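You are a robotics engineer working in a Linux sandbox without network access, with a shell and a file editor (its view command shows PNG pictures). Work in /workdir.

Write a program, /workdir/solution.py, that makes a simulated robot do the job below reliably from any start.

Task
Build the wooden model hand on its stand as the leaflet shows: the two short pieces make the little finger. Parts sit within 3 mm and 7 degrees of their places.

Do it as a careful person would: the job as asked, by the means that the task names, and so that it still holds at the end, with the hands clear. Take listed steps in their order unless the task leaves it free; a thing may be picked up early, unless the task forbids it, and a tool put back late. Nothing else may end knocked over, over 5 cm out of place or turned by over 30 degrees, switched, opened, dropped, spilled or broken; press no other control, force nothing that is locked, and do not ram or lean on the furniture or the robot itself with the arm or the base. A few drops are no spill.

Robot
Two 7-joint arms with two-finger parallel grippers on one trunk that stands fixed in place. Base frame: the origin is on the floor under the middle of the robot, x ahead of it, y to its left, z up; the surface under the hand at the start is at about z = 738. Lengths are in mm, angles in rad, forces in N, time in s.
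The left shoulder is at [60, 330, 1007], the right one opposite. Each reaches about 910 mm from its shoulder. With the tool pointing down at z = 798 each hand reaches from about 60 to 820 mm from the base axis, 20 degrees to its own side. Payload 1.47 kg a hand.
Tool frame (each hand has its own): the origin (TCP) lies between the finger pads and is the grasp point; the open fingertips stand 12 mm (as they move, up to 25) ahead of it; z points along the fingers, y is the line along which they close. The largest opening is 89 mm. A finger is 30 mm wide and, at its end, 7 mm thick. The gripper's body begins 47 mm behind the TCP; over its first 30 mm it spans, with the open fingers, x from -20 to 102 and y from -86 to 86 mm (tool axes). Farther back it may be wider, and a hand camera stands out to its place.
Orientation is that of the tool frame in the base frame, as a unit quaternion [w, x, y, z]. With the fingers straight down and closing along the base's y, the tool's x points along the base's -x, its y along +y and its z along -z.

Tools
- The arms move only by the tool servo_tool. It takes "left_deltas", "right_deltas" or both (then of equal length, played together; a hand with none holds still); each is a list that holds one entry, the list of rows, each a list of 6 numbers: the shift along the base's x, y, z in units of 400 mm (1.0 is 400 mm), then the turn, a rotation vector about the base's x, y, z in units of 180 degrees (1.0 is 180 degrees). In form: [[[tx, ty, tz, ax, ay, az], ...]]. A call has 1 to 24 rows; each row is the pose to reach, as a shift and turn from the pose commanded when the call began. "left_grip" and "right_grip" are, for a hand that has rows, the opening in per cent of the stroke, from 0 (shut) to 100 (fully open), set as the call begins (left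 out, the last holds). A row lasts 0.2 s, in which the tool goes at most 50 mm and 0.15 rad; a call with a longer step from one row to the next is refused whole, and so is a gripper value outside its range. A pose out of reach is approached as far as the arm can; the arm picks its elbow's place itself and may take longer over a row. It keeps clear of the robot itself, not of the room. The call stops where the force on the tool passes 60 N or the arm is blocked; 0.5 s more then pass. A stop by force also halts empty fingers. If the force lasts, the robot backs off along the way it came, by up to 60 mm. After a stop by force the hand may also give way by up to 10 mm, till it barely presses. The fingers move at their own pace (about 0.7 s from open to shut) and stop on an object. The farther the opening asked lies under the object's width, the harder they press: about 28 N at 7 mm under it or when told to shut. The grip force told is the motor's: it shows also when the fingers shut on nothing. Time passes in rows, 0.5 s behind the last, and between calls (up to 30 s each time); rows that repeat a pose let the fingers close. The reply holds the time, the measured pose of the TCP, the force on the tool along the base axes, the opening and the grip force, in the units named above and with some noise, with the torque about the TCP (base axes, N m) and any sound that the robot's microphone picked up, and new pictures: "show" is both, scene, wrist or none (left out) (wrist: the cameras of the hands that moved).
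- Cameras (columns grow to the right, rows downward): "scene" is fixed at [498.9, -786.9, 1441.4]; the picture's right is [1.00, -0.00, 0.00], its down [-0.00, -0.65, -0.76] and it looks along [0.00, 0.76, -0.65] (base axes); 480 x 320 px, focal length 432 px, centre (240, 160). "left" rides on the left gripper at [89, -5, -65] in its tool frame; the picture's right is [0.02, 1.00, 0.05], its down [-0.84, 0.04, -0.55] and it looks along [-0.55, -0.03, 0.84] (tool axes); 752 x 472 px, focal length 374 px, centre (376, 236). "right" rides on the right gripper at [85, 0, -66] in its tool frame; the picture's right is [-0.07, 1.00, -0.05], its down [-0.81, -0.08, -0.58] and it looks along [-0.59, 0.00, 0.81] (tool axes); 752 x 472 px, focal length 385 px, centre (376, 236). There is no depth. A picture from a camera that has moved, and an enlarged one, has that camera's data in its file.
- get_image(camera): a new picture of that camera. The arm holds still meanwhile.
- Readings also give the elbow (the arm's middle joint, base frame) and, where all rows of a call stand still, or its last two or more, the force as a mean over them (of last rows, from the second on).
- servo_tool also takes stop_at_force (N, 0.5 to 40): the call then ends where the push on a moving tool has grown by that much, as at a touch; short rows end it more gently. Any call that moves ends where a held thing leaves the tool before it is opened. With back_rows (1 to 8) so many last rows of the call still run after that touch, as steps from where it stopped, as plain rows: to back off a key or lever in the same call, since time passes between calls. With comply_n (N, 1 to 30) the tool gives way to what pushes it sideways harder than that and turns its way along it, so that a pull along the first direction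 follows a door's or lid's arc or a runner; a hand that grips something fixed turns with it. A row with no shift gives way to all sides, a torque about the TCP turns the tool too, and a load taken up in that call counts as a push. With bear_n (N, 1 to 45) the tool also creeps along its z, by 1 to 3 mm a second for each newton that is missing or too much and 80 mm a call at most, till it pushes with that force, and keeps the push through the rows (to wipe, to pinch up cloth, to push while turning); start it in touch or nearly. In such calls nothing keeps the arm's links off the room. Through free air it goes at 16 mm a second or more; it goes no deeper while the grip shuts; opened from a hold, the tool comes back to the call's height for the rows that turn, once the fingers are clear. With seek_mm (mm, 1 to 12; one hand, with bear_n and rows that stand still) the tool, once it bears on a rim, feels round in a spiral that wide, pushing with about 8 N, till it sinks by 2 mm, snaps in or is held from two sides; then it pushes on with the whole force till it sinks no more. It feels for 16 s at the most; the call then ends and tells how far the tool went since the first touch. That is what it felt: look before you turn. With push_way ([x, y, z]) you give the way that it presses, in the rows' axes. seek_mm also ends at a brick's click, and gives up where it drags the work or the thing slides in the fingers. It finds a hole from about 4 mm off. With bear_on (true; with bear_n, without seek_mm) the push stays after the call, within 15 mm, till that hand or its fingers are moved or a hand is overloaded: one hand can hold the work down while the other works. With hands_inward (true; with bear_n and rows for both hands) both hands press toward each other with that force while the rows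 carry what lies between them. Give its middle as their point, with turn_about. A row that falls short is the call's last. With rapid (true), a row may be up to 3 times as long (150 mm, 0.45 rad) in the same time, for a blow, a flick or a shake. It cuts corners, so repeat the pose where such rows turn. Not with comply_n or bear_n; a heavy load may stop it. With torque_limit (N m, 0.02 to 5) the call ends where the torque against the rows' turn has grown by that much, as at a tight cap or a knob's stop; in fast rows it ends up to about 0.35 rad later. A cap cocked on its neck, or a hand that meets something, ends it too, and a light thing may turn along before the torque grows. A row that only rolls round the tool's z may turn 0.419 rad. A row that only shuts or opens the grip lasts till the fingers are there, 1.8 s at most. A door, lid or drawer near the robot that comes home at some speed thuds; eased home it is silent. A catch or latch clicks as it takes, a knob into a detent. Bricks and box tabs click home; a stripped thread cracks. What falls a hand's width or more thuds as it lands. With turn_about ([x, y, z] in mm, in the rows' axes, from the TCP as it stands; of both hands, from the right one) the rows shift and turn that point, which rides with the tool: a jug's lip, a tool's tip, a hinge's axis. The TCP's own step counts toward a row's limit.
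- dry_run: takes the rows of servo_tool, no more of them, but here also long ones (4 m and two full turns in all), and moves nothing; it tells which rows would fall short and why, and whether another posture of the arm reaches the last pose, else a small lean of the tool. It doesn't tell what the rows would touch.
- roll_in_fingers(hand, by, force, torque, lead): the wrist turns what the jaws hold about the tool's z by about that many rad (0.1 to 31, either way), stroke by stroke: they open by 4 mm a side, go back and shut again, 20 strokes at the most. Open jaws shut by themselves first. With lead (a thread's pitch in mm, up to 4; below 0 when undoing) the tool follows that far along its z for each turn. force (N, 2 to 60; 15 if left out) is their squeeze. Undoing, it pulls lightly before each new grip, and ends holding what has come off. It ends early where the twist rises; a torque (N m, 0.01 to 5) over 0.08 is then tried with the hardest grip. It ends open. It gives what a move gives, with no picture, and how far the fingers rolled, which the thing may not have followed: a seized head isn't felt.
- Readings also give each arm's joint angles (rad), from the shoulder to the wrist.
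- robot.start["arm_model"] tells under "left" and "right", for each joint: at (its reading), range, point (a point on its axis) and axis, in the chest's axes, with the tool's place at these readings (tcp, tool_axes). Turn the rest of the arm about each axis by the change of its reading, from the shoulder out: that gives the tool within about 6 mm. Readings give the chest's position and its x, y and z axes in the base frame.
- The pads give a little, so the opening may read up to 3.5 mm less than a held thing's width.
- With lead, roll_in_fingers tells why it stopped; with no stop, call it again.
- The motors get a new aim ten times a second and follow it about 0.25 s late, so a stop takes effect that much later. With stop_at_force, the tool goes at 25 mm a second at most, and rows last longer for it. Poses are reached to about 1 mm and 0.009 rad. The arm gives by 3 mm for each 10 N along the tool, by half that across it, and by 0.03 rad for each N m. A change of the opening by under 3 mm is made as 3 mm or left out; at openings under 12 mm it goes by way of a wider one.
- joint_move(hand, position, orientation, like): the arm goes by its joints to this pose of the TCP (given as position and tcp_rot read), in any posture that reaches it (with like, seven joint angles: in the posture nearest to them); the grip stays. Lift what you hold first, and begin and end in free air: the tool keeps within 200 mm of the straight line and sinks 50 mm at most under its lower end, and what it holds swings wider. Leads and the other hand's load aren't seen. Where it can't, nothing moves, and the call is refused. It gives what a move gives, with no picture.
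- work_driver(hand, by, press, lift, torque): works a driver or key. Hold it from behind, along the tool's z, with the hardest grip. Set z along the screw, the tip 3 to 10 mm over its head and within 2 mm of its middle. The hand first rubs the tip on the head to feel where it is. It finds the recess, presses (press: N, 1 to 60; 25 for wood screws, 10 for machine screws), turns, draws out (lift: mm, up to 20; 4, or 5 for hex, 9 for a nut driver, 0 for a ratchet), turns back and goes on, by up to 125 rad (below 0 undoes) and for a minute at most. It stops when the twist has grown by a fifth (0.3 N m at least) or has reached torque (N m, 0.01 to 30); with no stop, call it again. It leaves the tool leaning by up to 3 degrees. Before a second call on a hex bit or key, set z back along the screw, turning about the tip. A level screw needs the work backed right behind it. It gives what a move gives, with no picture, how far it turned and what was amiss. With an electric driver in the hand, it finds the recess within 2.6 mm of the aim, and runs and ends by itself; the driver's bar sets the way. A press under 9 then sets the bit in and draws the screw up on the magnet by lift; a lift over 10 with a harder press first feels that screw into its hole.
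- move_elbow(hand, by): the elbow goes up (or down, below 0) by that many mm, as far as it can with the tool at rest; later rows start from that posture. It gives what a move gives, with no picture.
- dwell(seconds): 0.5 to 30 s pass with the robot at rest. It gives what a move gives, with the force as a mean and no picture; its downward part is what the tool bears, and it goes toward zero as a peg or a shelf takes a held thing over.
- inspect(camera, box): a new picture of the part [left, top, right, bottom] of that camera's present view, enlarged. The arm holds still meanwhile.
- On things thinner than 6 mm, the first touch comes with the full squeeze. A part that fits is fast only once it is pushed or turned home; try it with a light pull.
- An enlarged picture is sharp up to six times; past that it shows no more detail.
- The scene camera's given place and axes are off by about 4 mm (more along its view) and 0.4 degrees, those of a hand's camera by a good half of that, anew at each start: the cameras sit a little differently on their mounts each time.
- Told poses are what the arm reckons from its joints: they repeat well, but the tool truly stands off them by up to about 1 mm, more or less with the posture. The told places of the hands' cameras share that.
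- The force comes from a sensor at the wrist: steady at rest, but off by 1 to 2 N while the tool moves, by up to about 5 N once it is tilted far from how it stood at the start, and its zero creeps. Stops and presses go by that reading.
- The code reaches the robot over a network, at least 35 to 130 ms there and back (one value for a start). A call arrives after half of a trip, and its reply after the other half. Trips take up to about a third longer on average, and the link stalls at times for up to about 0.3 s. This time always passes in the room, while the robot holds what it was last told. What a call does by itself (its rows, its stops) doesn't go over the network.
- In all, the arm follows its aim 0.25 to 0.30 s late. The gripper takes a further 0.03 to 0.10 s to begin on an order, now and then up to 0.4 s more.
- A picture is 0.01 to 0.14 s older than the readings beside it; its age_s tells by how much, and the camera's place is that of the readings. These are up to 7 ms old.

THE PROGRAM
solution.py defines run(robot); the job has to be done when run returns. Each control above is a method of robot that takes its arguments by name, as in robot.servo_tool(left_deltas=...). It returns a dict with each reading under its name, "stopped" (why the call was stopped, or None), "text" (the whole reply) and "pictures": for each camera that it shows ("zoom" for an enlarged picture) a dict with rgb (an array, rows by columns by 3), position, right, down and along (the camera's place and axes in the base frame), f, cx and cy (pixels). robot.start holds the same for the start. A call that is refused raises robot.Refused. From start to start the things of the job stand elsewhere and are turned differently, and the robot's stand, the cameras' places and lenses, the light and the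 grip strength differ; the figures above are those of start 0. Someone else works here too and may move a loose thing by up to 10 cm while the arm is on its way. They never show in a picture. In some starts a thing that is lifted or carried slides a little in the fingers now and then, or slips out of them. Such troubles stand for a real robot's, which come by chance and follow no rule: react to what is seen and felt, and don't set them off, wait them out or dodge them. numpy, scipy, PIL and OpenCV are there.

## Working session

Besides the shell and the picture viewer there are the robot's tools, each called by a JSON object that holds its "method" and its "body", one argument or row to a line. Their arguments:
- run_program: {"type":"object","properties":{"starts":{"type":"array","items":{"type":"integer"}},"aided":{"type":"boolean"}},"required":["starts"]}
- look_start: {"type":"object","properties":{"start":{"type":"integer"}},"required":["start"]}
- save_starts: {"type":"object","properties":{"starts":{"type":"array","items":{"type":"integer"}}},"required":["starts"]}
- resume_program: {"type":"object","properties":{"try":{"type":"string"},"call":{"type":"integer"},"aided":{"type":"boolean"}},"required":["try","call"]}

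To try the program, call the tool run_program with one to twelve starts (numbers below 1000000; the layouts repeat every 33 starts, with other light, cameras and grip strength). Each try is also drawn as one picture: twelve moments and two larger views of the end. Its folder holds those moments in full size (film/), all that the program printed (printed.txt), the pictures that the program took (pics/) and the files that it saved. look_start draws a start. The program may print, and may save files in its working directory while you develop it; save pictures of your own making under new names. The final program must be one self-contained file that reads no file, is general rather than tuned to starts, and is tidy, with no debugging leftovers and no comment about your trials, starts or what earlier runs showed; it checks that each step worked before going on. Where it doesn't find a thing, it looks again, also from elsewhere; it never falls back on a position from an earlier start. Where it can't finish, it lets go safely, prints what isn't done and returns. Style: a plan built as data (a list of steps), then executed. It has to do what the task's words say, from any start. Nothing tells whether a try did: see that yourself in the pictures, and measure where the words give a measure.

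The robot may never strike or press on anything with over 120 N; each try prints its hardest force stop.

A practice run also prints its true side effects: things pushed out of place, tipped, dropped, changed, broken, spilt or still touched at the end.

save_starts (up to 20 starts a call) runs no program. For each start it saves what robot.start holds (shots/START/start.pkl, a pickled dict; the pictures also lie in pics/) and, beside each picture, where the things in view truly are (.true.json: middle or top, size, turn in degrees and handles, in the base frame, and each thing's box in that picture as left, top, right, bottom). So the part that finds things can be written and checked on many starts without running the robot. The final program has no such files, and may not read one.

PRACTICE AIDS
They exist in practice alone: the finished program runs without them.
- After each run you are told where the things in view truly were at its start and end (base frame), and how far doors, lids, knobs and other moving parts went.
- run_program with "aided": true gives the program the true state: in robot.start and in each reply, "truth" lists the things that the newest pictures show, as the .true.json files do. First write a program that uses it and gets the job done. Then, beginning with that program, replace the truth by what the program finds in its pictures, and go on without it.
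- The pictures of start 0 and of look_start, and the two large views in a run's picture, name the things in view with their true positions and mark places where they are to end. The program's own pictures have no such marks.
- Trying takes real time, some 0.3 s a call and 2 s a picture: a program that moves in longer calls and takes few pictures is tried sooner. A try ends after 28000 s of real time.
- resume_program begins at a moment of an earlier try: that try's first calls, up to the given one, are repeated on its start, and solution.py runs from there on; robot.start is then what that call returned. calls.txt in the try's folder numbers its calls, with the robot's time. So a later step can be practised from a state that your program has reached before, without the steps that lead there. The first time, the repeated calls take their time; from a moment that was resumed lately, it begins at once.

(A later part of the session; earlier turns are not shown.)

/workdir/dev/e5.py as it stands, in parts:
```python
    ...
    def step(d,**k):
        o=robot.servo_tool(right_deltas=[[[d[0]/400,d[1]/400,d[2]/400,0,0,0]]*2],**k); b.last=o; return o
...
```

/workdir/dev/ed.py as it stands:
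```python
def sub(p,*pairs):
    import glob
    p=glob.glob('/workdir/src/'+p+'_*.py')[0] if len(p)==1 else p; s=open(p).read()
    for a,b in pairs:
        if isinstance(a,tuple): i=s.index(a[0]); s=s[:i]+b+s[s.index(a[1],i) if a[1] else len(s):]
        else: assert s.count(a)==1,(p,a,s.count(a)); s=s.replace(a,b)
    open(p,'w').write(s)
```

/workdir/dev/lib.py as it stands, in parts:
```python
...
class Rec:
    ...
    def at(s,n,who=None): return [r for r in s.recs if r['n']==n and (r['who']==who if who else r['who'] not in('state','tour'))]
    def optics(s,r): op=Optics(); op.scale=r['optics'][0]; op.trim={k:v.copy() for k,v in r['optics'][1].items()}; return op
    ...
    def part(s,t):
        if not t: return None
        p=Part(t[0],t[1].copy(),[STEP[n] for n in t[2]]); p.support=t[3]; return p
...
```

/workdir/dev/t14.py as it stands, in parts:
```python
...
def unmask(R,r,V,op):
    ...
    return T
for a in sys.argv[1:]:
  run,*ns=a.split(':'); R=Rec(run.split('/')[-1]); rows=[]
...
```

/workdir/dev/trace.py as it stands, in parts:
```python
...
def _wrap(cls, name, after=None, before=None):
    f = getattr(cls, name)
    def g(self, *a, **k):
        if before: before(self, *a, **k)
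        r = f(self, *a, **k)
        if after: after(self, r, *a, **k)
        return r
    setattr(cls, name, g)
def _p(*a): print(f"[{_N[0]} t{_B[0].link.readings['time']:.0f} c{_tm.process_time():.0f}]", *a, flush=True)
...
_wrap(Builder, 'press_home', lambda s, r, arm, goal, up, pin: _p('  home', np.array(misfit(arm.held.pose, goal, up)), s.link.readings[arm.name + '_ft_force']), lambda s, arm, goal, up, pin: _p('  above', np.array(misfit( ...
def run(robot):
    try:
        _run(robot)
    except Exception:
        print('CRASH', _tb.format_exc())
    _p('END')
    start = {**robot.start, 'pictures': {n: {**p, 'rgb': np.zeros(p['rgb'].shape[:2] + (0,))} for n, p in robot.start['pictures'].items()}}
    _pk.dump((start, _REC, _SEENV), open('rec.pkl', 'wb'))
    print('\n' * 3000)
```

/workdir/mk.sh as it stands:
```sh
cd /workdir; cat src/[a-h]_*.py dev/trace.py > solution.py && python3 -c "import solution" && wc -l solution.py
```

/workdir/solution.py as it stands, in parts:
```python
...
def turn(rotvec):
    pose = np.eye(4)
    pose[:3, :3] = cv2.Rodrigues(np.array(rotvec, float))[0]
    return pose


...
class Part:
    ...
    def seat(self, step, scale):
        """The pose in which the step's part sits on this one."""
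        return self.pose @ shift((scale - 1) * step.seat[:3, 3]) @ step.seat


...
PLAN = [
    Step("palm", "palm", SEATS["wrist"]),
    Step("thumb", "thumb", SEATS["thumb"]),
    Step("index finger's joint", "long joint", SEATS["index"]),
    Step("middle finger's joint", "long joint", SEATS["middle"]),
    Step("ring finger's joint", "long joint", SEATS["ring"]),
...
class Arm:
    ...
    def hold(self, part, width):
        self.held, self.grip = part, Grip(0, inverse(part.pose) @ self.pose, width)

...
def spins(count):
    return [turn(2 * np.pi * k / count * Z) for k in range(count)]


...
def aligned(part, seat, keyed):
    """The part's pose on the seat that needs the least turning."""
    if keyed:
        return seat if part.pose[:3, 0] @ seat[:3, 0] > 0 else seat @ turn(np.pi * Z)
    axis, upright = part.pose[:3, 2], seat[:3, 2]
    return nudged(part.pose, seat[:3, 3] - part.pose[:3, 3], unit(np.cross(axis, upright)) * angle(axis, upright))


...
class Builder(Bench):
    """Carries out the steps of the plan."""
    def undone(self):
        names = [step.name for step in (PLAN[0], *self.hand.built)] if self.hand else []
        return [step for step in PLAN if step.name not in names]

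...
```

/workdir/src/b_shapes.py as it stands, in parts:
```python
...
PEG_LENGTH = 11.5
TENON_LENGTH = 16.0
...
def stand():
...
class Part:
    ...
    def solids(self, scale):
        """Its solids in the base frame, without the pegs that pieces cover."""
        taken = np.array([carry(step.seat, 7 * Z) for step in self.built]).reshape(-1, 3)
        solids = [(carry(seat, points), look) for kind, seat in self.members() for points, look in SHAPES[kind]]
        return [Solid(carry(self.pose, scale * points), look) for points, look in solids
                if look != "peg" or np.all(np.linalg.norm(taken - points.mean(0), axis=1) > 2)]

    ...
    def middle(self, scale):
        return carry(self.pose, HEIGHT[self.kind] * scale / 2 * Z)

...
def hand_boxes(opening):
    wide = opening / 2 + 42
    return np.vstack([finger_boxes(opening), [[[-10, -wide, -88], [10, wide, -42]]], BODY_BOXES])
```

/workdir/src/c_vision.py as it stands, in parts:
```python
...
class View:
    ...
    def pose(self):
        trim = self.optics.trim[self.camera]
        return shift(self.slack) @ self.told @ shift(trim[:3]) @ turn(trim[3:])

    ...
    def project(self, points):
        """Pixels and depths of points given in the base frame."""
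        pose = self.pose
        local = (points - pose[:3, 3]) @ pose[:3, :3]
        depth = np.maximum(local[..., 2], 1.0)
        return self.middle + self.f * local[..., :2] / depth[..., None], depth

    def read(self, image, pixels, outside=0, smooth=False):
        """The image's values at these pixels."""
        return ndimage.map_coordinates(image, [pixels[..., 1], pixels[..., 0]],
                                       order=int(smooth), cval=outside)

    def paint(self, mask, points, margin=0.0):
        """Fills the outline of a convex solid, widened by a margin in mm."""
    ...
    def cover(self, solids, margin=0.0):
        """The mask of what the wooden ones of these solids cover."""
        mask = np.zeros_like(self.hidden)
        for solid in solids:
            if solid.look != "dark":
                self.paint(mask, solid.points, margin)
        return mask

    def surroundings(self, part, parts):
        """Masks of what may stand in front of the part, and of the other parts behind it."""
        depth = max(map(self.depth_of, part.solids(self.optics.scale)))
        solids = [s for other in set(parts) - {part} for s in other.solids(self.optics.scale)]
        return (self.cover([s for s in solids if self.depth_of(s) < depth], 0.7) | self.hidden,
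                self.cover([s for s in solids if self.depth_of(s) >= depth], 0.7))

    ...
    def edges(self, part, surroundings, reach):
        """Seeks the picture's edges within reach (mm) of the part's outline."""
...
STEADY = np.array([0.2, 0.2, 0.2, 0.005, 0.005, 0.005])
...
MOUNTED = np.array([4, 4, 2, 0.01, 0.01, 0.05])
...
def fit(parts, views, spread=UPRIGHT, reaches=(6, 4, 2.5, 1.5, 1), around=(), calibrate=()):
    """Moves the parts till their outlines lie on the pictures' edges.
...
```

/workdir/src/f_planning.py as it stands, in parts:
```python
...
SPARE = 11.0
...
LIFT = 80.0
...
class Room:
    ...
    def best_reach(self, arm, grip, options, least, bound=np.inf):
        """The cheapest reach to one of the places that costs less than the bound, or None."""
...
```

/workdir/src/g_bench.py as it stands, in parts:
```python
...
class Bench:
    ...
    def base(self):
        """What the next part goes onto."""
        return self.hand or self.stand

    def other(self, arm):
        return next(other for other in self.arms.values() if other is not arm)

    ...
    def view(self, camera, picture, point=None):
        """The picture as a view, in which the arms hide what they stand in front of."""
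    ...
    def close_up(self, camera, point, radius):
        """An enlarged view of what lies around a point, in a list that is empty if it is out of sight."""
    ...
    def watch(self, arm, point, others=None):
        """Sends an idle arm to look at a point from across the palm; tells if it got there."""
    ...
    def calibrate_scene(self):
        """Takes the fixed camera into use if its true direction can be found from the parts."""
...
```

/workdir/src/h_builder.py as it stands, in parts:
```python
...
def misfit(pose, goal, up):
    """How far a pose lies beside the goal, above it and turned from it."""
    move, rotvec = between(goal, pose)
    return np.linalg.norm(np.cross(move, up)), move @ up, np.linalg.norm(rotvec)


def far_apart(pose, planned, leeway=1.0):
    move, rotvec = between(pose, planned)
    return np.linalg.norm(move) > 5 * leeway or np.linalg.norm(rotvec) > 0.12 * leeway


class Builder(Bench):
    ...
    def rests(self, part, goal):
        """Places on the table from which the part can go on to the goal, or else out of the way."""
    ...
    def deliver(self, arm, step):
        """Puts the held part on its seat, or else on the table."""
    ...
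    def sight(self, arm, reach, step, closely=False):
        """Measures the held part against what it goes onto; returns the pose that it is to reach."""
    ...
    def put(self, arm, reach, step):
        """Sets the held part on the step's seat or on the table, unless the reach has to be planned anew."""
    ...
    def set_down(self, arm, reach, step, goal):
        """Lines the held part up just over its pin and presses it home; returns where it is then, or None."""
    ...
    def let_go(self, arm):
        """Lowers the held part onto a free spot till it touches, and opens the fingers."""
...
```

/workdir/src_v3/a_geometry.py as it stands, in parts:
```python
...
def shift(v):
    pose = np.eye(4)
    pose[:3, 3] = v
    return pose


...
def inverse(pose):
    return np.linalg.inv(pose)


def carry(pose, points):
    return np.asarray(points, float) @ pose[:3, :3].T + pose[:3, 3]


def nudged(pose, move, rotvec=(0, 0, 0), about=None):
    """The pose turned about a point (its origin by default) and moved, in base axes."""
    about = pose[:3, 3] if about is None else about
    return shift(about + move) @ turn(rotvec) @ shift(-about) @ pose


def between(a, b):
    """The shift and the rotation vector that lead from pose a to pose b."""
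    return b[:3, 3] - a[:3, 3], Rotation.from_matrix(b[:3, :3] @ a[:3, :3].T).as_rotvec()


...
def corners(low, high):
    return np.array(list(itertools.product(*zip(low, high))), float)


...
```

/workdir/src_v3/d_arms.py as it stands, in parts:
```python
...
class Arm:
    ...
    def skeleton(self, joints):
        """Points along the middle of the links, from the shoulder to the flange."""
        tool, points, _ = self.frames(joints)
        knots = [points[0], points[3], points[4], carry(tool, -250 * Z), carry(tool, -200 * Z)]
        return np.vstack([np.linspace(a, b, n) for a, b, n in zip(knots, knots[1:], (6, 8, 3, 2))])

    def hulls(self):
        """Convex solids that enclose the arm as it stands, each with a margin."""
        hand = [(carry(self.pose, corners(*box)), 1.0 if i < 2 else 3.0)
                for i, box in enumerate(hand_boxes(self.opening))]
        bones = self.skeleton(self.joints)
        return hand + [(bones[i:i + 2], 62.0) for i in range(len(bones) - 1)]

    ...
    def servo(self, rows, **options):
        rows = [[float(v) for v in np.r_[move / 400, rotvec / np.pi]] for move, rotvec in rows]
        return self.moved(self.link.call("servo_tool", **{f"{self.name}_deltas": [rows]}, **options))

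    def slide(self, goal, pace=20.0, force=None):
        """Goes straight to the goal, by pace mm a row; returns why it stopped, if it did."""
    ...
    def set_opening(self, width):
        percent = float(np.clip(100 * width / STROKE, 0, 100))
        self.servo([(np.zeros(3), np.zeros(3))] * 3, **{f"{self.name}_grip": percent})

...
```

View /workdir/dev/sheet.png

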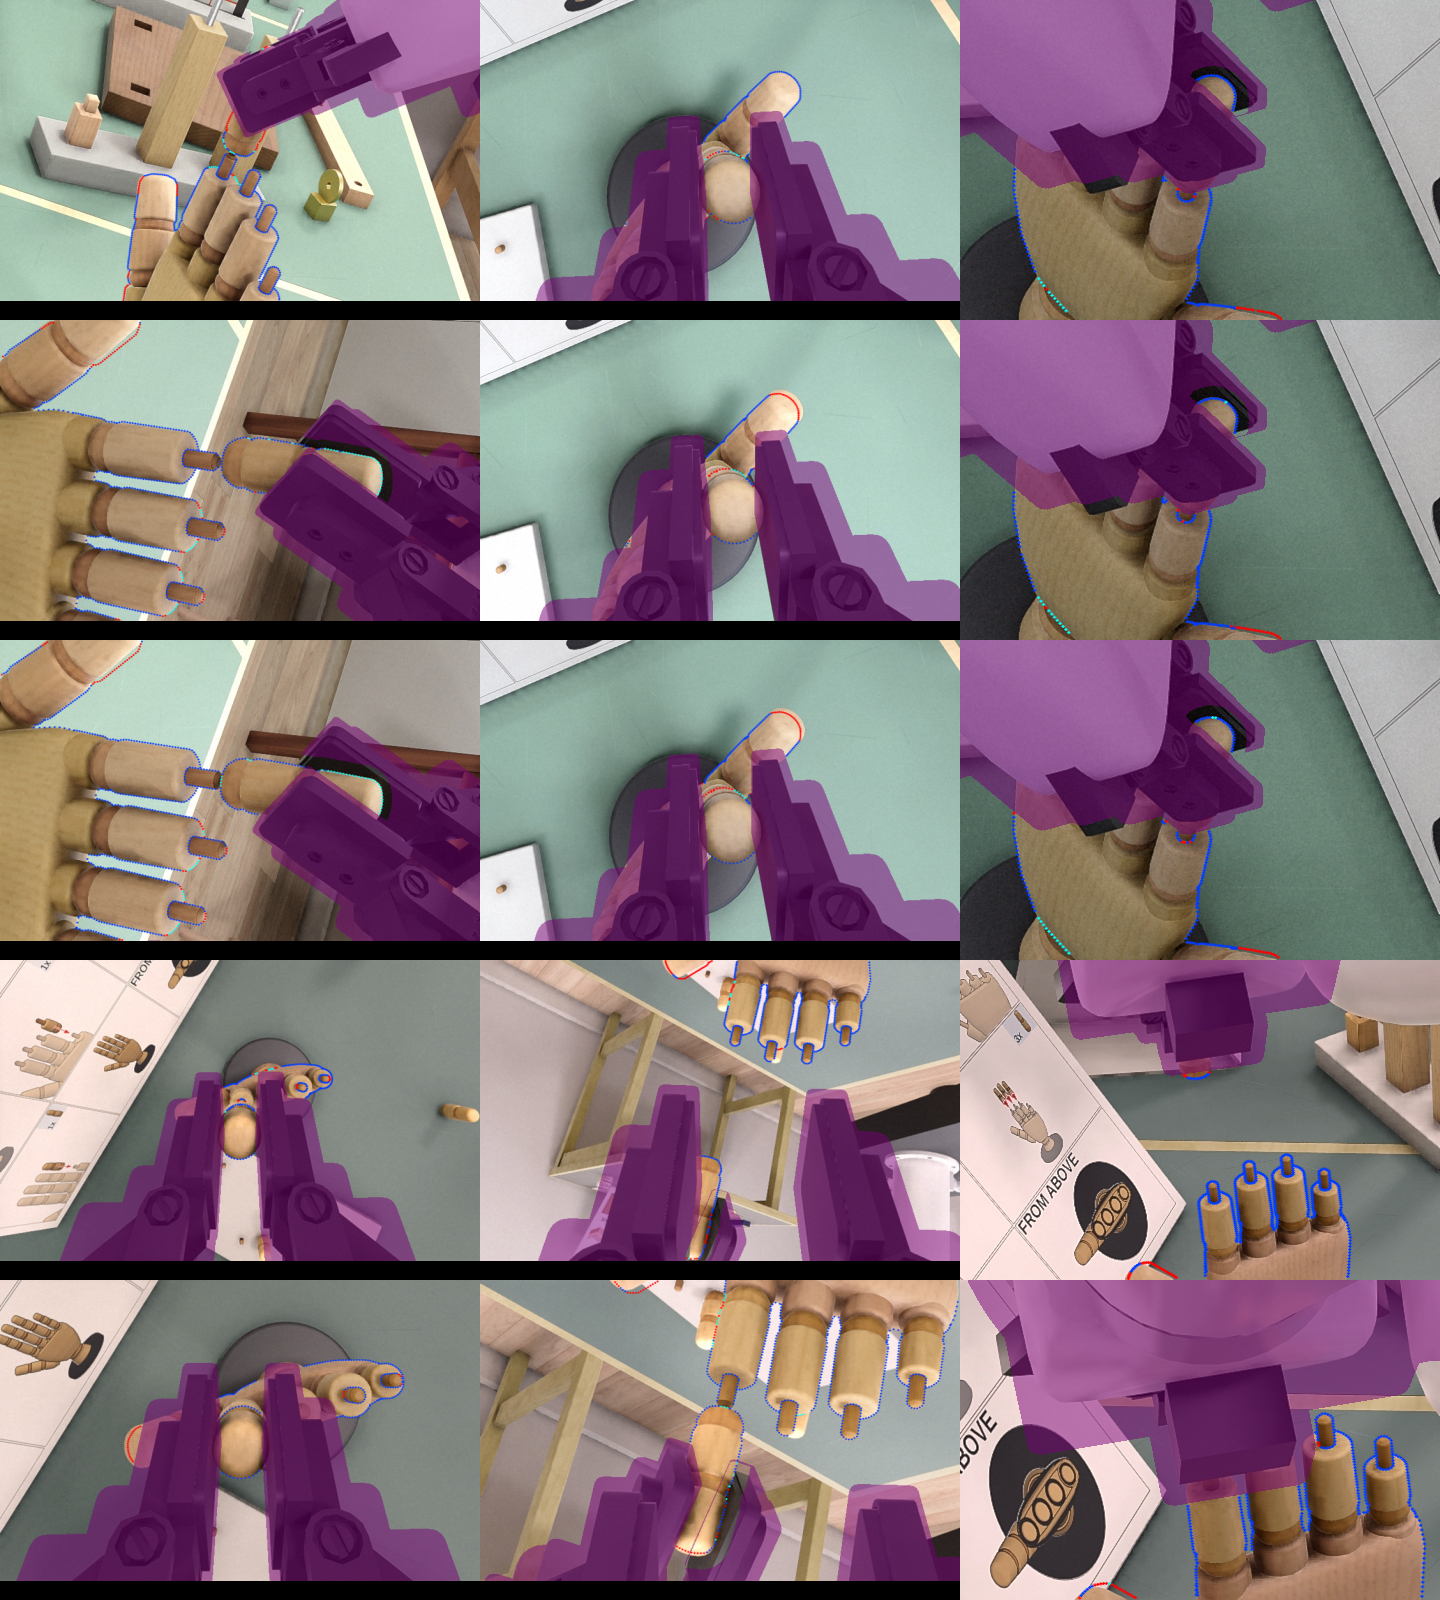

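```bash
cd /workdir && cat > dev/t15.py <<'E'
exec(open('/workdir/dev/t14.py').read().split('for a in sys.argv')[0])
def per_view(P,V,A):
    o=[]
    for v in V:
        for p in P:
            e=v.edges(p,v.surroundings(p,[*P,*A]),1)
            o.append('-' if e is None else '%d/%d'%(e.trust@np.exp(-(e.gap/(.6+.7*e.grain))**2),e.expected.sum()))
        o.append(str(v.slack.round(1))+'|')
    return ' '.join(o)
for a in sys.argv[1:]:
  run,*ns=a.split(':'); R=Rec(run)
  for n in map(int,ns):
    r=R.at(n,'sight')[0]; op=R.optics(r); V=[R.view(k,op) for k in r['views']]; A=[R.part(p) for p in r['around']]; unmask(R,r,V,op); s0=op.scale
    print(n,s0,{k:(v*[1,1,1,1e3,1e3,1e3]).round(1) for k,v in op.trim.items()})
    for reaches,cal in [((7,),()),((7,5),()),((7,5,3.5),()),(r['reaches'],()),((2.5,1.5,1,1),()),((1.5,1,1),()),((2.5,1.5,1,1,1),('scale',)),(r['reaches'],('scale',))]:
      P=[R.part(p) for p in r['before']]; op.scale=s0
      fit(P,V,[STEADY,MOUNTED],reaches,A,cal); m,rv=between(r['before'][1][1],P[1].pose)
      print('  ',len(reaches),reaches[0],'%.3f'%op.scale,m.round(1),np.degrees(rv).round(1),per_view(P,V,A))
E
python3 dev/t15.py 022_start290:255:260:265
```

```text
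255 1.0759926421097241 {'left': array([-0.7,  0.1,  0.1, -3.2,  2.1,  0.9]), 'right': array([-1. , -0.8, -6.2, -1.4, -3.6,  2.6]), 'scene': array([ 0.6, -3. ,  2.7, -1.6,  3.1,  3.5])}
   1 7 1.076 [ 1.1 -0.2  0.8] [ 0.1 -0.2  0.2] 46/51 226/279 [ 0.6 -1.4 -0.6]| 18/25 68/86 [-0.  -0.2 -0.1]| 16/19 273/322 [ 0.5  1.1 -1.8]|
   2 7 1.076 [ 1.5 -0.4  0.8] [ 0.1 -0.4  0.2] 46/51 227/281 [ 0.7 -1.5 -0.6]| 18/26 71/89 [-0.  -0.2 -0.1]| 14/18 272/327 [ 0.6  0.9 -1.6]|
   3 7 1.076 [ 1.5 -0.5  0.8] [ 0.1 -0.4  0.3] 46/51 230/283 [ 0.5 -1.1 -0.5]| 19/26 73/88 [-0.  -0.2 -0.1]| 14/19 270/325 [ 0.7  0.6 -1.4]|
   7 7 1.076 [ 1.  -0.1  0.5] [ 0.1 -0.4  0.3] 49/50 228/279 [-0.5  0.2 -0.2]| 17/23 64/85 [ 0.  -0.1 -0. ]| 16/17 270/324 [ 0.4  0.1 -0.6]|
   4 2.5 1.076 [0.5 0.3 0.5] [ 0.2 -0.2  0.3] 49/50 225/277 [-0.6  0.4 -0.2]| 19/24 64/83 [ 0.1 -0.1 -0. ]| 15/17 271/322 [ 0.2  0.3 -0.6]|
   3 1.5 1.076 [0.5 0.4 0.5] [ 0.2 -0.1  0.2] 49/50 220/273 [-0.5  0.4 -0.2]| 18/24 63/83 [ 0.1 -0.1 -0. ]| 15/17 276/326 [ 0.2  0.4 -0.7]|
   5 2.5 1.078 [0.5 0.4 0.3] [ 0.2 -0.2  0.2] 49/50 226/279 [-0.6  0.5 -0.2]| 20/25 63/85 [ 0.1 -0.1 -0. ]| 15/17 273/322 [ 0.3  0.1 -0.3]|
   7 7 1.081 [ 1.1 -0.   0. ] [ 0.1 -0.4  0.1] 48/52 229/281 [-0.4  0.3 -0.2]| 16/22 70/85 [-0.  -0.1 -0. ]| 17/18 276/325 [ 0.6 -0.3  0.1]|
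260 1.075992652366211 {'left': array([-0.7,  0.1,  0.1, -3.2,  2.1,  0.9]), 'right': array([-1. , -0.8, -6.2, -1.4, -3.6,  2.6]), 'scene': array([ 0.6, -3. ,  2.7, -1.6,  3.1,  3.5])}
   1 7 1.076 [ 0.3 -0.2 -0. ] [0.1 0.  0.2] 15/25 296/350 [-0.3  1.   0.3]| 17/23 91/105 [ 0.1 -0.2 -0.2]| 12/19 94/129 [ 1.2 -0.2 -0.3]|
   2 7 1.076 [ 0.4 -0.2 -0.1] [ 0.1 -0.   0.1] 15/24 295/349 [-0.3  1.1  0.2]| 18/24 91/105 [ 0.  -0.2 -0.2]| 11/17 94/123 [ 1.3 -0.2 -0.3]|
   3 7 1.076 [ 0.5 -0.1 -0.2] [ 0.1 -0.   0.1] 16/25 295/349 [-0.2  1.   0.1]| 17/26 91/102 [ 0.  -0.2 -0.2]| 10/17 99/126 [ 1.4 -0.4 -0.2]|
   7 7 1.076 [ 1.1 -0.2 -0.6] [ 0.1 -0.1  0.1] 17/25 294/350 [ 0.1  1.1 -0.2]| 17/25 99/111 [ 0.  -0.1 -0. ]| 5/15 101/128 [ 2.  -0.7 -0.7]|
   4 2.5 1.076 [ 0.9 -0.1 -0.6] [ 0.1 -0.1  0.1] 16/25 295/350 [-0.1  1.2 -0.1]| 17/26 95/106 [ 0.  -0.1 -0.1]| 6/15 100/125 [ 1.7 -0.6 -0.5]|
   3 1.5 1.076 [ 0.5  0.  -0.5] [ 0.1 -0.1  0.1] 16/24 294/349 [-0.4  1.3  0. ]| 17/27 91/109 [ 0.  -0.1 -0.1]| 13/19 97/127 [ 1.1 -0.2 -0.6]|
   5 2.5 1.076 [ 1.  -0.2 -0.6] [ 0.1 -0.1  0. ] 16/25 294/349 [ 0.1  1.  -0.2]| 17/26 97/109 [ 0.  -0.1 -0.1]| 5/15 103/129 [ 1.9 -0.6 -0.6]|
   7 7 1.076 [ 1.  -0.1 -0.6] [ 0.1 -0.1 -0. ] 16/25 293/349 [ 0.1  1.  -0.2]| 17/25 98/109 [ 0.  -0.1 -0.1]| 4/15 101/127 [ 1.9 -0.6 -0.7]|
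265 1.0759926193713265 {'left': array([-0.7,  0.1,  0.1, -3.2,  2.1,  0.9]), 'right': array([-1. , -0.8, -6.2, -1.4, -3.6,  2.6]), 'scene': array([ 0.6, -3. ,  2.7, -1.6,  3.1,  3.5])}
   1 7 1.076 [-0.7  1.2 -0.3] [0.4 0.1 0.2] 45/61 391/459 [-0.6 -0.2 -0.1]| 13/21 76/106 [-0.3  0.2 -0.5]| 19/20 96/126 [ 0.4  1.  -1.1]|
   2 7 1.076 [-0.9  1.4 -0.4] [0.5 0.1 0.3] 52/61 395/460 [-0.8 -0.1 -0.2]| 12/22 76/94 [-0.3  0.3 -0.5]| 18/21 99/129 [ 0.3  1.  -1.1]|
   3 7 1.076 [-1.1  1.5 -0.6] [0.5 0.1 0.3] 54/62 395/458 [-0.9  0.  -0.3]| 13/21 75/89 [-0.3  0.2 -0.3]| 19/20 97/125 [ 0.2  0.8 -1. ]|
   7 7 1.076 [-1.6  1.7 -1. ] [0.5 0.1 0.3] 58/62 398/459 [-1.1  0.7 -0.5]| 21/27 70/84 [-0.  0. -0.]| 17/21 100/130 [-0.2  0.3 -0.4]|
   4 2.5 1.076 [-1.3  1.6 -1. ] [0.6 0.1 0.3] 45/61 397/456 [-0.8  0.5 -0.5]| 21/28 73/88 [-0.   0.  -0.1]| 18/20 98/126 [ 0.1  0.1 -0.3]|
   3 1.5 1.076 [-0.3  0.8 -0.5] [0.6 0.1 0.5] 8/33 399/457 [ 0.4 -0.3 -0. ]| 20/26 80/107 [-0.1  0.  -0.1]| 19/21 88/129 [ 0.7 -0.2 -0.1]|
   5 2.5 1.080 [-1.6  1.9 -1.4] [0.5 0.1 0.1] 58/62 393/454 [-0.7  1.6  0. ]| 20/26 72/86 [-0. -0. -0.]| 18/21 100/129 [-0.   0.1 -0.1]|
   7 7 1.080 [-1.7  1.9 -1.4] [0.5 0.1 0.2] 58/62 395/455 [-0.8  1.5 -0. ]| 20/27 72/85 [-0.  0. -0.]| 18/21 100/129 [-0.1  0.1 -0.1]|
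```

```bash
cd /workdir && rm -rf src_v4 && cp -r src src_v4 && grep -n "BadGrip\|PROBES" src/*.py; cat > /tmp/e.py <<'E'
import sys; sys.path.insert(0,'/workdir/dev')
from ed import sub
sub('d',("[-1] > 0.04","[-1] > 0.11"),
(("    def hulls(self):","    def strain"),'''    def hulls(self):
        """Convex solids that enclose the arm as it stands, each with a margin."""
        hand = [(carry(self.pose, corners(*box)), 1.0 if i < 2 else 3.0)
                for i, box in enumerate(hand_boxes(self.opening))]
        bones = self.skeleton(self.joints)
        return hand + [(bones[i:i + 2], 62.0) for i in range(len(bones) - 1)]

    def beyond_grip(self, points, eye):
        """Whether the points lie on the far side of what the fingers hold, as seen from the eye."""
        side = carry(inverse(self.pose), eye)[1]
        return abs(side) > 60 and np.all(carry(inverse(self.pose), points)[:, 1] * side < 0)

'''))
sub('g',(("        for arm in self.arms.values():\n            for hull, margin in arm.hulls():","    def picture"),
'''        for arm in self.arms.values():
            beyond = np.zeros_like(view.hidden)
            for hull, margin in arm.hulls():
                if view.project(hull)[1].min() - margin < depth + 10:
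                    far = margin < 5 and arm.beyond_grip(hull, view.pose[:3, 3])
                    view.paint(beyond if far else view.hidden, hull, margin)
            held = view.cover(arm.held.solids(self.scale) if arm.held else [], 4)
            view.hidden |= beyond | held if point is None else beyond & ~held
        return view

'''),
(("    def watch(self, arm, point, others=None):","        y = y * np.sign"),
'''    def watch(self, arm, point, others=None):
        """Sends an idle arm to look at a point from across the palm or the grip; tells if it got there."""
        holder = self.other(arm)
        y = (holder.pose if holder.held else self.base.pose)[:3, 1]
        x = np.cross(y, Z)
'''),
('''        if "scene" not in self.cameras:
            self.calibrate_scene()
''','''        self.calibrate_scene()
'''),
('''        views = self.close_up("scene", self.stand.middle(self.scale), 130)
''','''        self.cameras = list(self.arms)
        views = self.close_up("scene", self.stand.middle(self.scale), 130)
'''))
sub('h',("ELBOW_ROOM = 150.0\n",'''ELBOW_ROOM = 150.0

# Where a part is tried, around the place at which its pin is seen (its own axes).
PROBES = [(0, 0), (2.2, 0), (-2.2, 0), (1.1, 1.9), (-1.1, -1.9), (-1.1, 1.9), (1.1, -1.9),
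          (4.2, 0), (-4.2, 0), (0, 3.8), (0, -3.8)]


class BadGrip(Setback):
    """The held part has to be put down and taken anew."""
'''),
(("    def deliver(self","    def measure"),'''    def deliver(self, arm, step):
        """Puts the held part on its seat, or else on the table."""
        room = self.room(arm)
        goal = self.goal(arm.held, step) if arm.held.kind == step.kind else None
        try:
            for access in filter(None, itertools.chain([goal], self.rests(arm.held, goal))):
                reach = room.best_reach(arm, arm.grip, access.options, 0.1)
                if reach:
                    self.put(arm, reach, step if access is goal else None)
                    return
            raise BadGrip(f"no place for the {arm.held.kind} is in reach in this grip")
        except BadGrip:
            self.let_go(arm)
            raise

'''),
('''        if found[0].missing:
            return None
''','''        if found[0].missing:
            raise BadGrip(f"the {held.kind} does not sit in the fingers as it did")
'''),
(("        goal = self.sight(arm, reach, step)\n        if goal is not None:","        arm.held = None\n        arm.set_opening(arm.grip.width + SPARE)\n        arm.servo"),
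'''        goal = self.sight(arm, reach, step)
        goal = None if far_apart(goal @ arm.grip.tool, reach.tool) else self.set_down(arm, reach, step, goal)
        if goal is None:
            return
'''),
(("    def set_down(self","    def locate"),'''    def set_down(self, arm, reach, step, goal):
        """Lines the held part up just over its pin and presses it home.

        Returns where it is then, or None if that takes another reach than the planned one.
        """
        up, presses, home = reach.place.up, 0, False
        pin = self.scale * (0 if not step else PEG_LENGTH if self.hand else TENON_LENGTH)
        hover = nudged(goal, (LIFT - 8) * up) @ arm.grip.tool
        try:
            arm.slide(hover)
            for count in range(7):
                if arm.slide(nudged(goal, (pin + 4) * up) @ arm.grip.tool, 5, force=7):
                    arm.slide(nudged(arm.pose, 10 * up), 5)
                goal = self.sight(arm, reach, step, presses > 0)
                if far_apart(goal @ arm.grip.tool, reach.tool, 2):
                    return None
                aside, above, turned = misfit(arm.held.pose, goal, up)
                if aside < 1.0 + 0.3 * count and turned < 0.03 + 0.01 * count and above < pin + 9:
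                    probes = PROBES if presses and pin else PROBES[:1]
                    home = any(self.press_home(arm, goal @ shift([x, y, 0]), up, pin) for x, y in probes)
                    if home:
                        return goal
                    presses += 1
                if presses == 3:
                    break
            raise BadGrip(f"the {arm.held.kind} does not go onto its place in this grip")
        finally:
            if not home:
                arm.slide(nudged(arm.pose, misfit(hover, arm.pose, up)[1] * up), 10)

    def press_home(self, arm, goal, up, pin):
        """Lowers the held part onto its pin and tells if it is home; if not, it is lifted clear again."""
        def gap():
            return misfit(arm.held.pose, goal, up)[1]

        def lower(height, force):
            aside = goal[:3, 3] + gap() * up - arm.held.pose[:3, 3]
            depths = np.linspace(0, gap() - height, int(np.clip((gap() - height) / 1.8, 0, 19)) + 3)
            arm.servo([(aside - depth * up, np.zeros(3)) for depth in (0, *depths)], stop_at_force=force)

        lower(pin + 2, 4)
        lower(-2, 7 if pin else 3)
        if 1.5 < gap() < pin - 4:
            arm.slide(nudged(arm.pose, -(gap() + 6) * up), 2, force=12)
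        if gap() < (0.4 * pin or 6):
            return True
        arm.slide(nudged(arm.pose, max(pin + 4 - gap(), 4) * up), 4)
        return False

'''))
E
python3 /tmp/e.py && sh mk.sh && (python3 dev/sim.py $(seq 0 16) > /tmp/simA2.txt 2>&1 & python3 dev/sim.py $(seq 17 32) > /tmp/simB2.txt 2>&1; wait); cat /tmp/simA.txt /tmp/simB.txt | sed -E 's/ +[0-9]+s / /' > /tmp/o; cat /tmp/simA2.txt /tmp/simB2.txt | sed -E 's/ +[0-9]+s / /' > /tmp/n; diff /tmp/o /tmp/n | cut -c1-200
```

```text
2148 solution.py
1,3c1,3
< 0 ok j26 r0/1.7 r0/0.3 r0/0.3 r0/0.7 r0/0.7 r0/1.6 r20/0.3 r20/0.7 r20/1.0 r0/0.9
< 1 ok j35 r20p/8.2 r40/0.4 r20/0.5 r0/0.8 r20/1.5 l40/3.6 r20/0.5 l20/1.3 r20/1.6 l0/1.5
< 2 ok j34 l40/0.8 r20/0.1 r40/0.5 l40/1.8 l20/2.1 l20/2.9 r20/0.5 l40/1.7 l20/1.7 r60/5.6
---
> 0 ok j25 r0/1.7 r0/0.3 r0/0.3 r0/0.7 r0/0.7 r0/1.6 r20/0.3 r20/0.8 r20/1.0 r0/0.9
> 1 ok j32 r20p/8.2 r40/0.4 r20/0.5 r0/0.8 r20/1.5 r40/4.1 r20/0.5 l20/1.3 r20/1.6 l0/1.5
> 2 ok j33 l40/0.8 r20/0.1 r40/0.6 l20/1.8 l20/2.1 l20/2.9 r20/0.5 l40/1.7 l20/1.7 r60/5.6
9c9
< 8 ok j29 r20/1.2 r20/0.6 r40/0.8 r0/1.3 r0/1.5 l20/3.5 r20/0.4 r0/1.5 r0/1.5 r0/1.7
---
> 8 ok j28 r20/1.2 r20/0.6 r40/0.8 r0/1.3 r0/1.5 l20/3.5 r20/0.4 r0/1.5 r0/1.5 r0/1.7
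11c11
< 10 ok j33 l40/0.9 r40/0.8 r40/1.1 l0/1.4 l0/1.5 l0/2.7 l20/1.0 l0/1.4 l40/1.7 l0/1.6
---
> 10 ok j32 l40/0.9 r40/0.5 r40/1.1 l0/1.4 l0/1.5 l0/2.7 l20/1.0 l0/1.4 l40/1.7 l0/1.6
14c14
< 13 ok j38 r20/1.0 l20/0.1 l40/0.5 r40/1.7 r20/1.7 r60/4.2 l40/0.4 r40/1.6 r40/1.6 r40/3.1
---
> 13 ok j36 r20/1.0 l20/0.1 l40/0.5 r40/1.7 r20/1.7 r60/4.2 l40/0.4 r40/1.6 r40/1.7 r40/3.1
16,17c16,17
< 15 ok j37 r20/0.7 r40/0.6 l40/0.5 r0/1.2 r60/4.3 r20/3.3 l20/0.5 r0/1.3 r0/1.2 r0/1.4
< 16 ok j40 r60/2.8 r20/0.2 l40/0.6 r40/1.9 r40/4.7 l20/5.9 r40/0.3 r40/1.8 l60/2.7 l40/4.9
---
> 15 ok j36 r20/0.7 r40/0.6 l40/0.5 r0/1.2 r60/4.3 r20/3.3 l20/0.5 r0/1.3 r0/1.2 r0/1.4
> 16 ok j38 r60/2.8 r20/0.2 l40/0.6 r40/1.9 r40/4.7 l20/5.9 r40/0.3 r40/1.9 l60/3.0 l40/4.9
22c22
< 21 ok j28 l0/1.0 l0/0.1 l0/0.3 l0/1.1 l0/1.6 l20/7.2 l0/0.1 l0/0.7 l20/1.1 l0/1.7
---
> 21 ok j29 l0/1.0 l20/0.3 l0/0.3 l0/1.1 l0/1.6 l20/7.2 l0/0.1 l0/0.7 l20/1.1 l0/1.7
24c24
< 23 ok j26 r60p/7.6 r60/0.8 r20/1.0 r0/1.6 r40/1.6 r0/2.0 r20/1.0 r20/1.4 r40/1.7 r0/1.4
---
> 23 ok j26 r60p/7.6 r60/0.8 r20/1.0 r0/1.6 r20/1.7 r0/2.0 r20/1.0 r20/1.4 r20/1.7 r0/1.4
27c27
< 26 ok j34 r20/2.0 r60/0.8 r40/1.2 l40/1.6 r40/1.7 l40/3.2 r40/1.0 r40/1.6 l40/1.5 l20/1.7
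---
> 26 ok j39 r20/2.0 r60/0.8 r40/1.2 l40/1.6 r40/1.7 l40/3.2 r40/1.0 l40/1.5 r40/1.6 l20/1.7
30c30
< 29 ok j33 r20/0.7 r40/0.6 r40/0.8 r0/1.2 l40/2.0 l0/3.2 r20/0.4 r0/1.3 r0/1.2 l0/1.6
---
> 29 ok j33 r20/0.7 r40/0.6 r40/0.8 r0/1.2 l40/3.4 l0/3.2 r20/0.4 r0/1.3 r0/1.2 l0/1.6
33c33
< 32 ok j28 l40/0.6 r40/0.4 r0/0.9 r0/1.2 r40/1.7 r20/2.9 l40/0.9 r0/1.2 r0/1.2 r0/1.8
---
> 32 ok j32 l40/0.6 r40/0.4 r0/0.9 r0/1.2 l40/1.9 r20/2.9 r0/0.9 r0/1.2 r0/1.2 r0/1.8
```

```bash
cd /workdir && cat > /tmp/e.py <<'E'
import sys; sys.path.insert(0,'/workdir/dev')
from ed import sub
sub('h',(("PROBES = [(0, 0)","\n\nclass BadGrip"),"PROBES = [np.eye(4), *(shift(2.2 * spin[:3, 1]) for spin in spins(6))]\n"),
("goal @ shift([x, y, 0]), up, pin) for x, y in probes)","goal @ probe, up, pin) for probe in probes)"))
sub('/workdir/dev/trace.py',("def run(robot):","""def _noted(s, part, step):
    m, r = between(part.pose, aligned(part, s.base.seat(step, s.scale), False)); _p('  NOTE %.1f mm %.1f deg' % (np.linalg.norm(m), np.degrees(np.linalg.norm(r))))
_wrap(Builder, 'note', None, _noted)
def run(robot):"""))
E
python3 /tmp/e.py; cat > dev/fault2.py <<'E'
# ---- dev only: spoils the program's own estimates, to practise the probing and the re-measuring
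_rng, _plan, _sight, _pick = [None], {}, Builder.sight, Builder.pick
def _setup(self):
    if _rng[0] is None:
        r = _rng[0] = np.random.default_rng(int(abs(self.link.robot.start['left_position'][1]) * 10))
        for s in PLAN: _plan[s.name] = (str(r.choice(['off', 'tilt'])), r.uniform(0, 6.28))
        _p('FAULTS', _plan)
def _sight2(self, arm, reach, step, closely=False):
    goal = _sight(self, arm, reach, step, closely)
    how, a = _plan[step.name] if step else (0, 0)
    return goal @ shift(2.8 * turn(a * Z)[:3, 0]) if how == 'off' else goal
def _pick2(self, move):
    _setup(self); _pick(self, move); arm = move.arm; name = self.undone()[0].name
    if arm.held and _plan[name][0] == 'tilt':
        _plan[name] = (0, 0); t, d = _rng[0].uniform(.04, .16) * _rng[0].choice([-1, 1]), _rng[0].uniform(0, 6)
        _p('TILT', np.degrees(t).round(1), round(d, 1))
        arm.held.pose = nudged(arm.held.pose, d * Z, t * arm.pose[:3, 1], carry(arm.pose, 12 * Z)); arm.hold(arm.held, arm.grip.width)
Builder.sight, Builder.pick = _sight2, _pick2
ACTIONS_PER_STEP = 12
E
sh mk.sh; cat dev/fault2.py >> solution.py; python3 -c "import solution"; cat dev/sum.py
```

```text
2150 solution.py
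# sum.py RUN : one short report per try of that run number
import sys,glob,re,shutil,numpy as np
for d in sorted(sum((glob.glob(f'/workdir/runs/{int(a):03d}_*') for a in sys.argv[1:]),[])):
    shutil.rmtree(d+'/pics',ignore_errors=True)
    L=[l.rstrip() for l in open(d+'/printed.txt') if l.strip()]
    def sup(who,i=0):
        seen={}
        for l in L:
            if f'   {who} ' in l:
                v=re.findall(r' (\d\.\d\d) e-?\d+ d\[',l); n=int(l[1:].split()[0])
                if len(v)>i: seen[n]=max(seen.get(n,0),float(v[i]))
        n=min(seen,key=seen.get,default=0); return f'{seen.get(n,0):.2f}@{n}'
    sv=[float(m) for l in L for m in re.findall(r' m(\d\.\d\d) s',l) if 'stand' not in l and 'palm' not in l]
    print('==',d.split('/')[-1],L[-1],L[-2][:60],'| surveys',sum('SURVEY' in l for l in L),'merit',min(sv,default=0),'id',sup('identify'),'pick',sup('pick'),'held',sup('sight'),'base',sup('sight',1),'sits',sup('sits'),'rests',sum('PUT None' in l for l in L),'watch',sum(' watch ' in l for l in L))
    ev=[l for l in L[:-2] if not l.startswith(('[','     ')) or re.search('STOP|SEEK|SOUND|REFUSED',l)]
    for l in ev[:9]: print('    ',re.sub('the force on the tool changed.*','force',re.sub('SEEK.*','SEEK',l))[:130])
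    if len(ev)>9: print('     ...',len(ev),ev[-1][:200])
```

{"method": "run_program", "body": {
  "starts": [297,299,302,305]
}}

```text
start 297: the program ran to its end; ended at 798 s after 554 calls; force stops 0; side effects: none; picture: runs/023_start297/film.png
truly, at the start (base frame, mm): wrist stand middle [641.0, -176.0, 770.0], turned 92.0 degrees; wooden palm middle [710.0, -268.0, 788.0], turned 46.0 degrees; long finger joint middle [393.0, -69.0, 762.0], turned -94.0 degrees; long fingertip middle [478.0, -163.0, 764.0], turned -6.0 degrees; long finger joint middle [473.0, 99.0, 762.0], turned 154.0 degrees; long fingertip middle [585.0, 161.0, 764.0], turned 152.0 degrees; long finger joint middle [637.0, -52.0, 762.0], turned 53.0 degrees; long fingertip middle [585.0, 16.0, 776.0], turned -32.0 degrees; short finger joint middle [466.0, -107.0, 756.0], turned 127.0 degrees; short fingertip middle [431.0, 66.0, 757.0], turned -150.0 degrees; thick thumb middle [536.0, -39.0, 780.0], turned 70.0 degrees; peg board middle [516.0, 6.0, 748.0], turned -69.0 degrees; grooved post middle [736.0, -408.0, 820.0], turned -64.0 degrees; grooved post middle [792.0, -380.0, 820.0], turned -64.0 degrees; peep sight middle [702.0, -547.0, 760.0], turned 22.0 degrees; post holder middle [792.0, -380.0, 748.0], turned -64.0 degrees
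truly, at the end (base frame, mm): wrist stand middle [641.0, -176.0, 770.0], turned 92.0 degrees; wooden palm middle [641.0, -184.0, 837.0], turned 91.0 degrees; long finger joint middle [641.0, -187.0, 900.0], turned -33.0 degrees; long fingertip middle [641.0, -187.0, 938.0], turned 84.0 degrees; long finger joint middle [642.0, -211.0, 894.0], turned -160.0 degrees; long fingertip middle [641.0, -163.0, 934.0], turned -162.0 degrees; long finger joint middle [641.0, -164.0, 895.0], turned 114.0 degrees; long fingertip middle [642.0, -210.0, 933.0], turned -2.0 degrees; short finger joint middle [641.0, -141.0, 883.0], turned -112.0 degrees; short fingertip middle [641.0, -141.0, 908.0], turned -134.0 degrees; thick thumb middle [642.0, -247.0, 849.0], turned 136.0 degrees; door lever middle [693.0, 612.0, 1018.0], turned to -0.0 degrees (shut 0.0, open 40.0); grooved post middle [736.0, -408.0, 820.0], turned -64.0 degrees
truly, parts that move: door lever turns from 0 (shut) to 40 (open) degrees: -0 at the start, -0 to -0 on the way, -0 at the end; door turns from 0 (shut) to 100 (open) degrees: 0 at the start, 0 to 0 on the way, 0 at the end

start 299: the program ran to its end; ended at 1311 s after 825 calls; force stops 0; side effects: none; picture: runs/023_start299/film.png
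truly, at the start (base frame, mm): wrist stand middle [666.0, 29.0, 775.0], turned 101.0 degrees; wooden palm middle [604.0, -194.0, 792.0], turned 148.0 degrees; long finger joint middle [571.0, 237.0, 768.0], turned 137.0 degrees; long fingertip middle [457.0, 32.0, 769.0], turned -73.0 degrees; long finger joint middle [698.0, 173.0, 780.0], turned 153.0 degrees; long fingertip middle [462.0, 128.0, 769.0], turned 166.0 degrees; long finger joint middle [575.0, -125.0, 768.0], turned -128.0 degrees; long fingertip middle [539.0, -60.0, 769.0], turned -107.0 degrees; short finger joint middle [502.0, -144.0, 762.0], turned 136.0 degrees; short fingertip middle [782.0, -95.0, 762.0], turned -110.0 degrees; thick thumb middle [592.0, -304.0, 772.0], turned -110.0 degrees; peg board middle [614.0, 157.0, 754.0], turned -86.0 degrees; grooved post middle [662.0, -363.0, 827.0], turned -66.0 degrees; peep sight middle [576.0, -403.0, 766.0], turned -105.0 degrees; grooved post middle [719.0, -338.0, 827.0], turned -66.0 degrees
truly, at the end (base frame, mm): wrist stand middle [666.0, 29.0, 775.0], turned 101.0 degrees; wooden palm middle [667.0, 21.0, 838.0], turned 103.0 degrees; long finger joint middle [673.0, -3.0, 892.0], turned 164.0 degrees; long fingertip middle [663.0, 40.0, 928.0], turned -122.0 degrees; long finger joint middle [663.0, 40.0, 893.0], turned 89.0 degrees; long fingertip middle [668.0, 18.0, 932.0], turned 148.0 degrees; long finger joint middle [668.0, 18.0, 897.0], turned -160.0 degrees; long fingertip middle [673.0, -4.0, 927.0], turned -94.0 degrees; short finger joint middle [659.0, 61.0, 881.0], turned 106.0 degrees; short fingertip middle [732.0, 112.0, 751.0], turned -23.0 degrees; thick thumb middle [680.0, -36.0, 849.0], turned -15.0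 degrees; grooved post middle [662.0, -363.0, 827.0], turned -66.0 degrees; peep sight middle [576.0, -403.0, 766.0], turned -105.0 degrees; grooved post middle [719.0, -338.0, 827.0], turned -66.0 degrees; top rail middle [600.0, -557.0, 752.0], turned -72.0 degrees

start 302: the program ran to its end; ended at 969 s after 656 calls; force stops 0; side effects: none; picture: runs/023_start302/film.png
truly, at the start (base frame, mm): wrist stand middle [769.0, 13.0, 769.0], turned -52.0 degrees; wooden palm middle [614.0, -112.0, 786.0], turned 153.0 degrees; long finger joint middle [503.0, 190.0, 762.0], turned -150.0 degrees; long fingertip middle [440.0, 126.0, 763.0], turned -80.0 degrees; long finger joint middle [676.0, -28.0, 762.0], turned -23.0 degrees; long fingertip middle [570.0, 276.0, 763.0], turned -29.0 degrees; long finger joint middle [666.0, 222.0, 762.0], turned 49.0 degrees; long fingertip middle [753.0, 147.0, 763.0], turned 144.0 degrees; short finger joint middle [585.0, 170.0, 768.0], turned -123.0 degrees; short fingertip middle [611.0, 297.0, 756.0], turned -100.0 degrees; thick thumb middle [669.0, -179.0, 766.0], turned 14.0 degrees; peg board middle [549.0, 100.0, 748.0], turned -51.0 degrees
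truly, at the end (base frame, mm): wrist stand middle [769.0, 13.0, 769.0], turned -52.0 degrees; wooden palm middle [774.0, 7.0, 831.0], turned 128.0 degrees; long finger joint middle [763.0, 22.0, 886.0], turned 143.0 degrees; long fingertip middle [790.0, -12.0, 921.0], turned -60.0 degrees; long finger joint middle [776.0, 5.0, 890.0], turned -63.0 degrees; long fingertip middle [762.0, 22.0, 922.0], turned -111.0 degrees; long finger joint middle [790.0, -12.0, 885.0], turned 27.0 degrees; long fingertip middle [776.0, 5.0, 926.0], turned 108.0 degrees; short finger joint middle [750.0, 39.0, 874.0], turned 19.0 degrees; short fingertip middle [750.0, 39.0, 897.0], turned -153.0 degrees; thick thumb middle [811.0, -40.0, 842.0], turned 21.0 degrees; door lever middle [618.0, 753.0, 1019.0], turned to -0.0 degrees (shut 0.0, open 40.0)
truly, parts that move: door lever turns from 0 (shut) to 40 (open) degrees: -0 at the start, -0 to -0 on the way, -0 at the end; light switch rocker turns from -7 (shut) to 7 (open) degrees: 7 at the start, 7 to 7 on the way, 7 at the end

start 305: the program ran to its end; ended at 1194 s after 790 calls; force stops 0; side effects: none; picture: runs/023_start305/film.png
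truly, at the start (base frame, mm): wrist stand middle [660.0, -107.0, 774.0], turned -62.0 degrees; wooden palm middle [756.0, -295.0, 790.0], turned 5.0 degrees; long finger joint middle [506.0, -30.0, 767.0], turned 146.0 degrees; long fingertip middle [538.0, -108.0, 768.0], turned -131.0 degrees; long finger joint middle [440.0, -141.0, 767.0], turned -160.0 degrees; long fingertip middle [600.0, -180.0, 768.0], turned 32.0 degrees; long finger joint middle [514.0, 69.0, 778.0], turned -161.0 degrees; long fingertip middle [520.0, 140.0, 768.0], turned 106.0 degrees; short finger joint middle [578.0, 175.0, 762.0], turned 87.0 degrees; short fingertip middle [552.0, -289.0, 762.0], turned 166.0 degrees; thick thumb middle [607.0, -234.0, 771.0], turned 155.0 degrees; peg board middle [448.0, 22.0, 754.0], turned -46.0 degrees; leaflet middle [809.0, 134.0, 876.0], turned -54.0 degrees
truly, at the end (base frame, mm): wrist stand middle [660.0, -107.0, 774.0], turned -62.0 degrees; wooden palm middle [663.0, -113.0, 833.0], turned 118.0 degrees; long finger joint middle [655.0, -98.0, 885.0], turned -134.0 degrees; long fingertip middle [655.0, -98.0, 918.0], turned -55.0 degrees; long finger joint middle [665.0, -116.0, 888.0], turned -80.0 degrees; long fingertip middle [664.0, -115.0, 922.0], turned -168.0 degrees; long finger joint middle [674.0, -134.0, 884.0], turned -118.0 degrees; long fingertip middle [674.0, -134.0, 918.0], turned 119.0 degrees; short finger joint middle [645.0, -80.0, 873.0], turned 48.0 degrees; short fingertip middle [858.0, -182.0, 752.0], turned -107.0 degrees; thick thumb middle [689.0, -162.0, 843.0], turned 103.0 degrees; door lever middle [664.0, 654.0, 1026.0], turned to -0.0 degrees (shut 0.0, open 40.0); peep sight middle [700.0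, -444.0, 766.0], turned 22.0 degrees
truly, parts that move: door lever turns from 0 (shut) to 40 (open) degrees: -0 at the start, -0 to -0 on the way, -0 at the end
```

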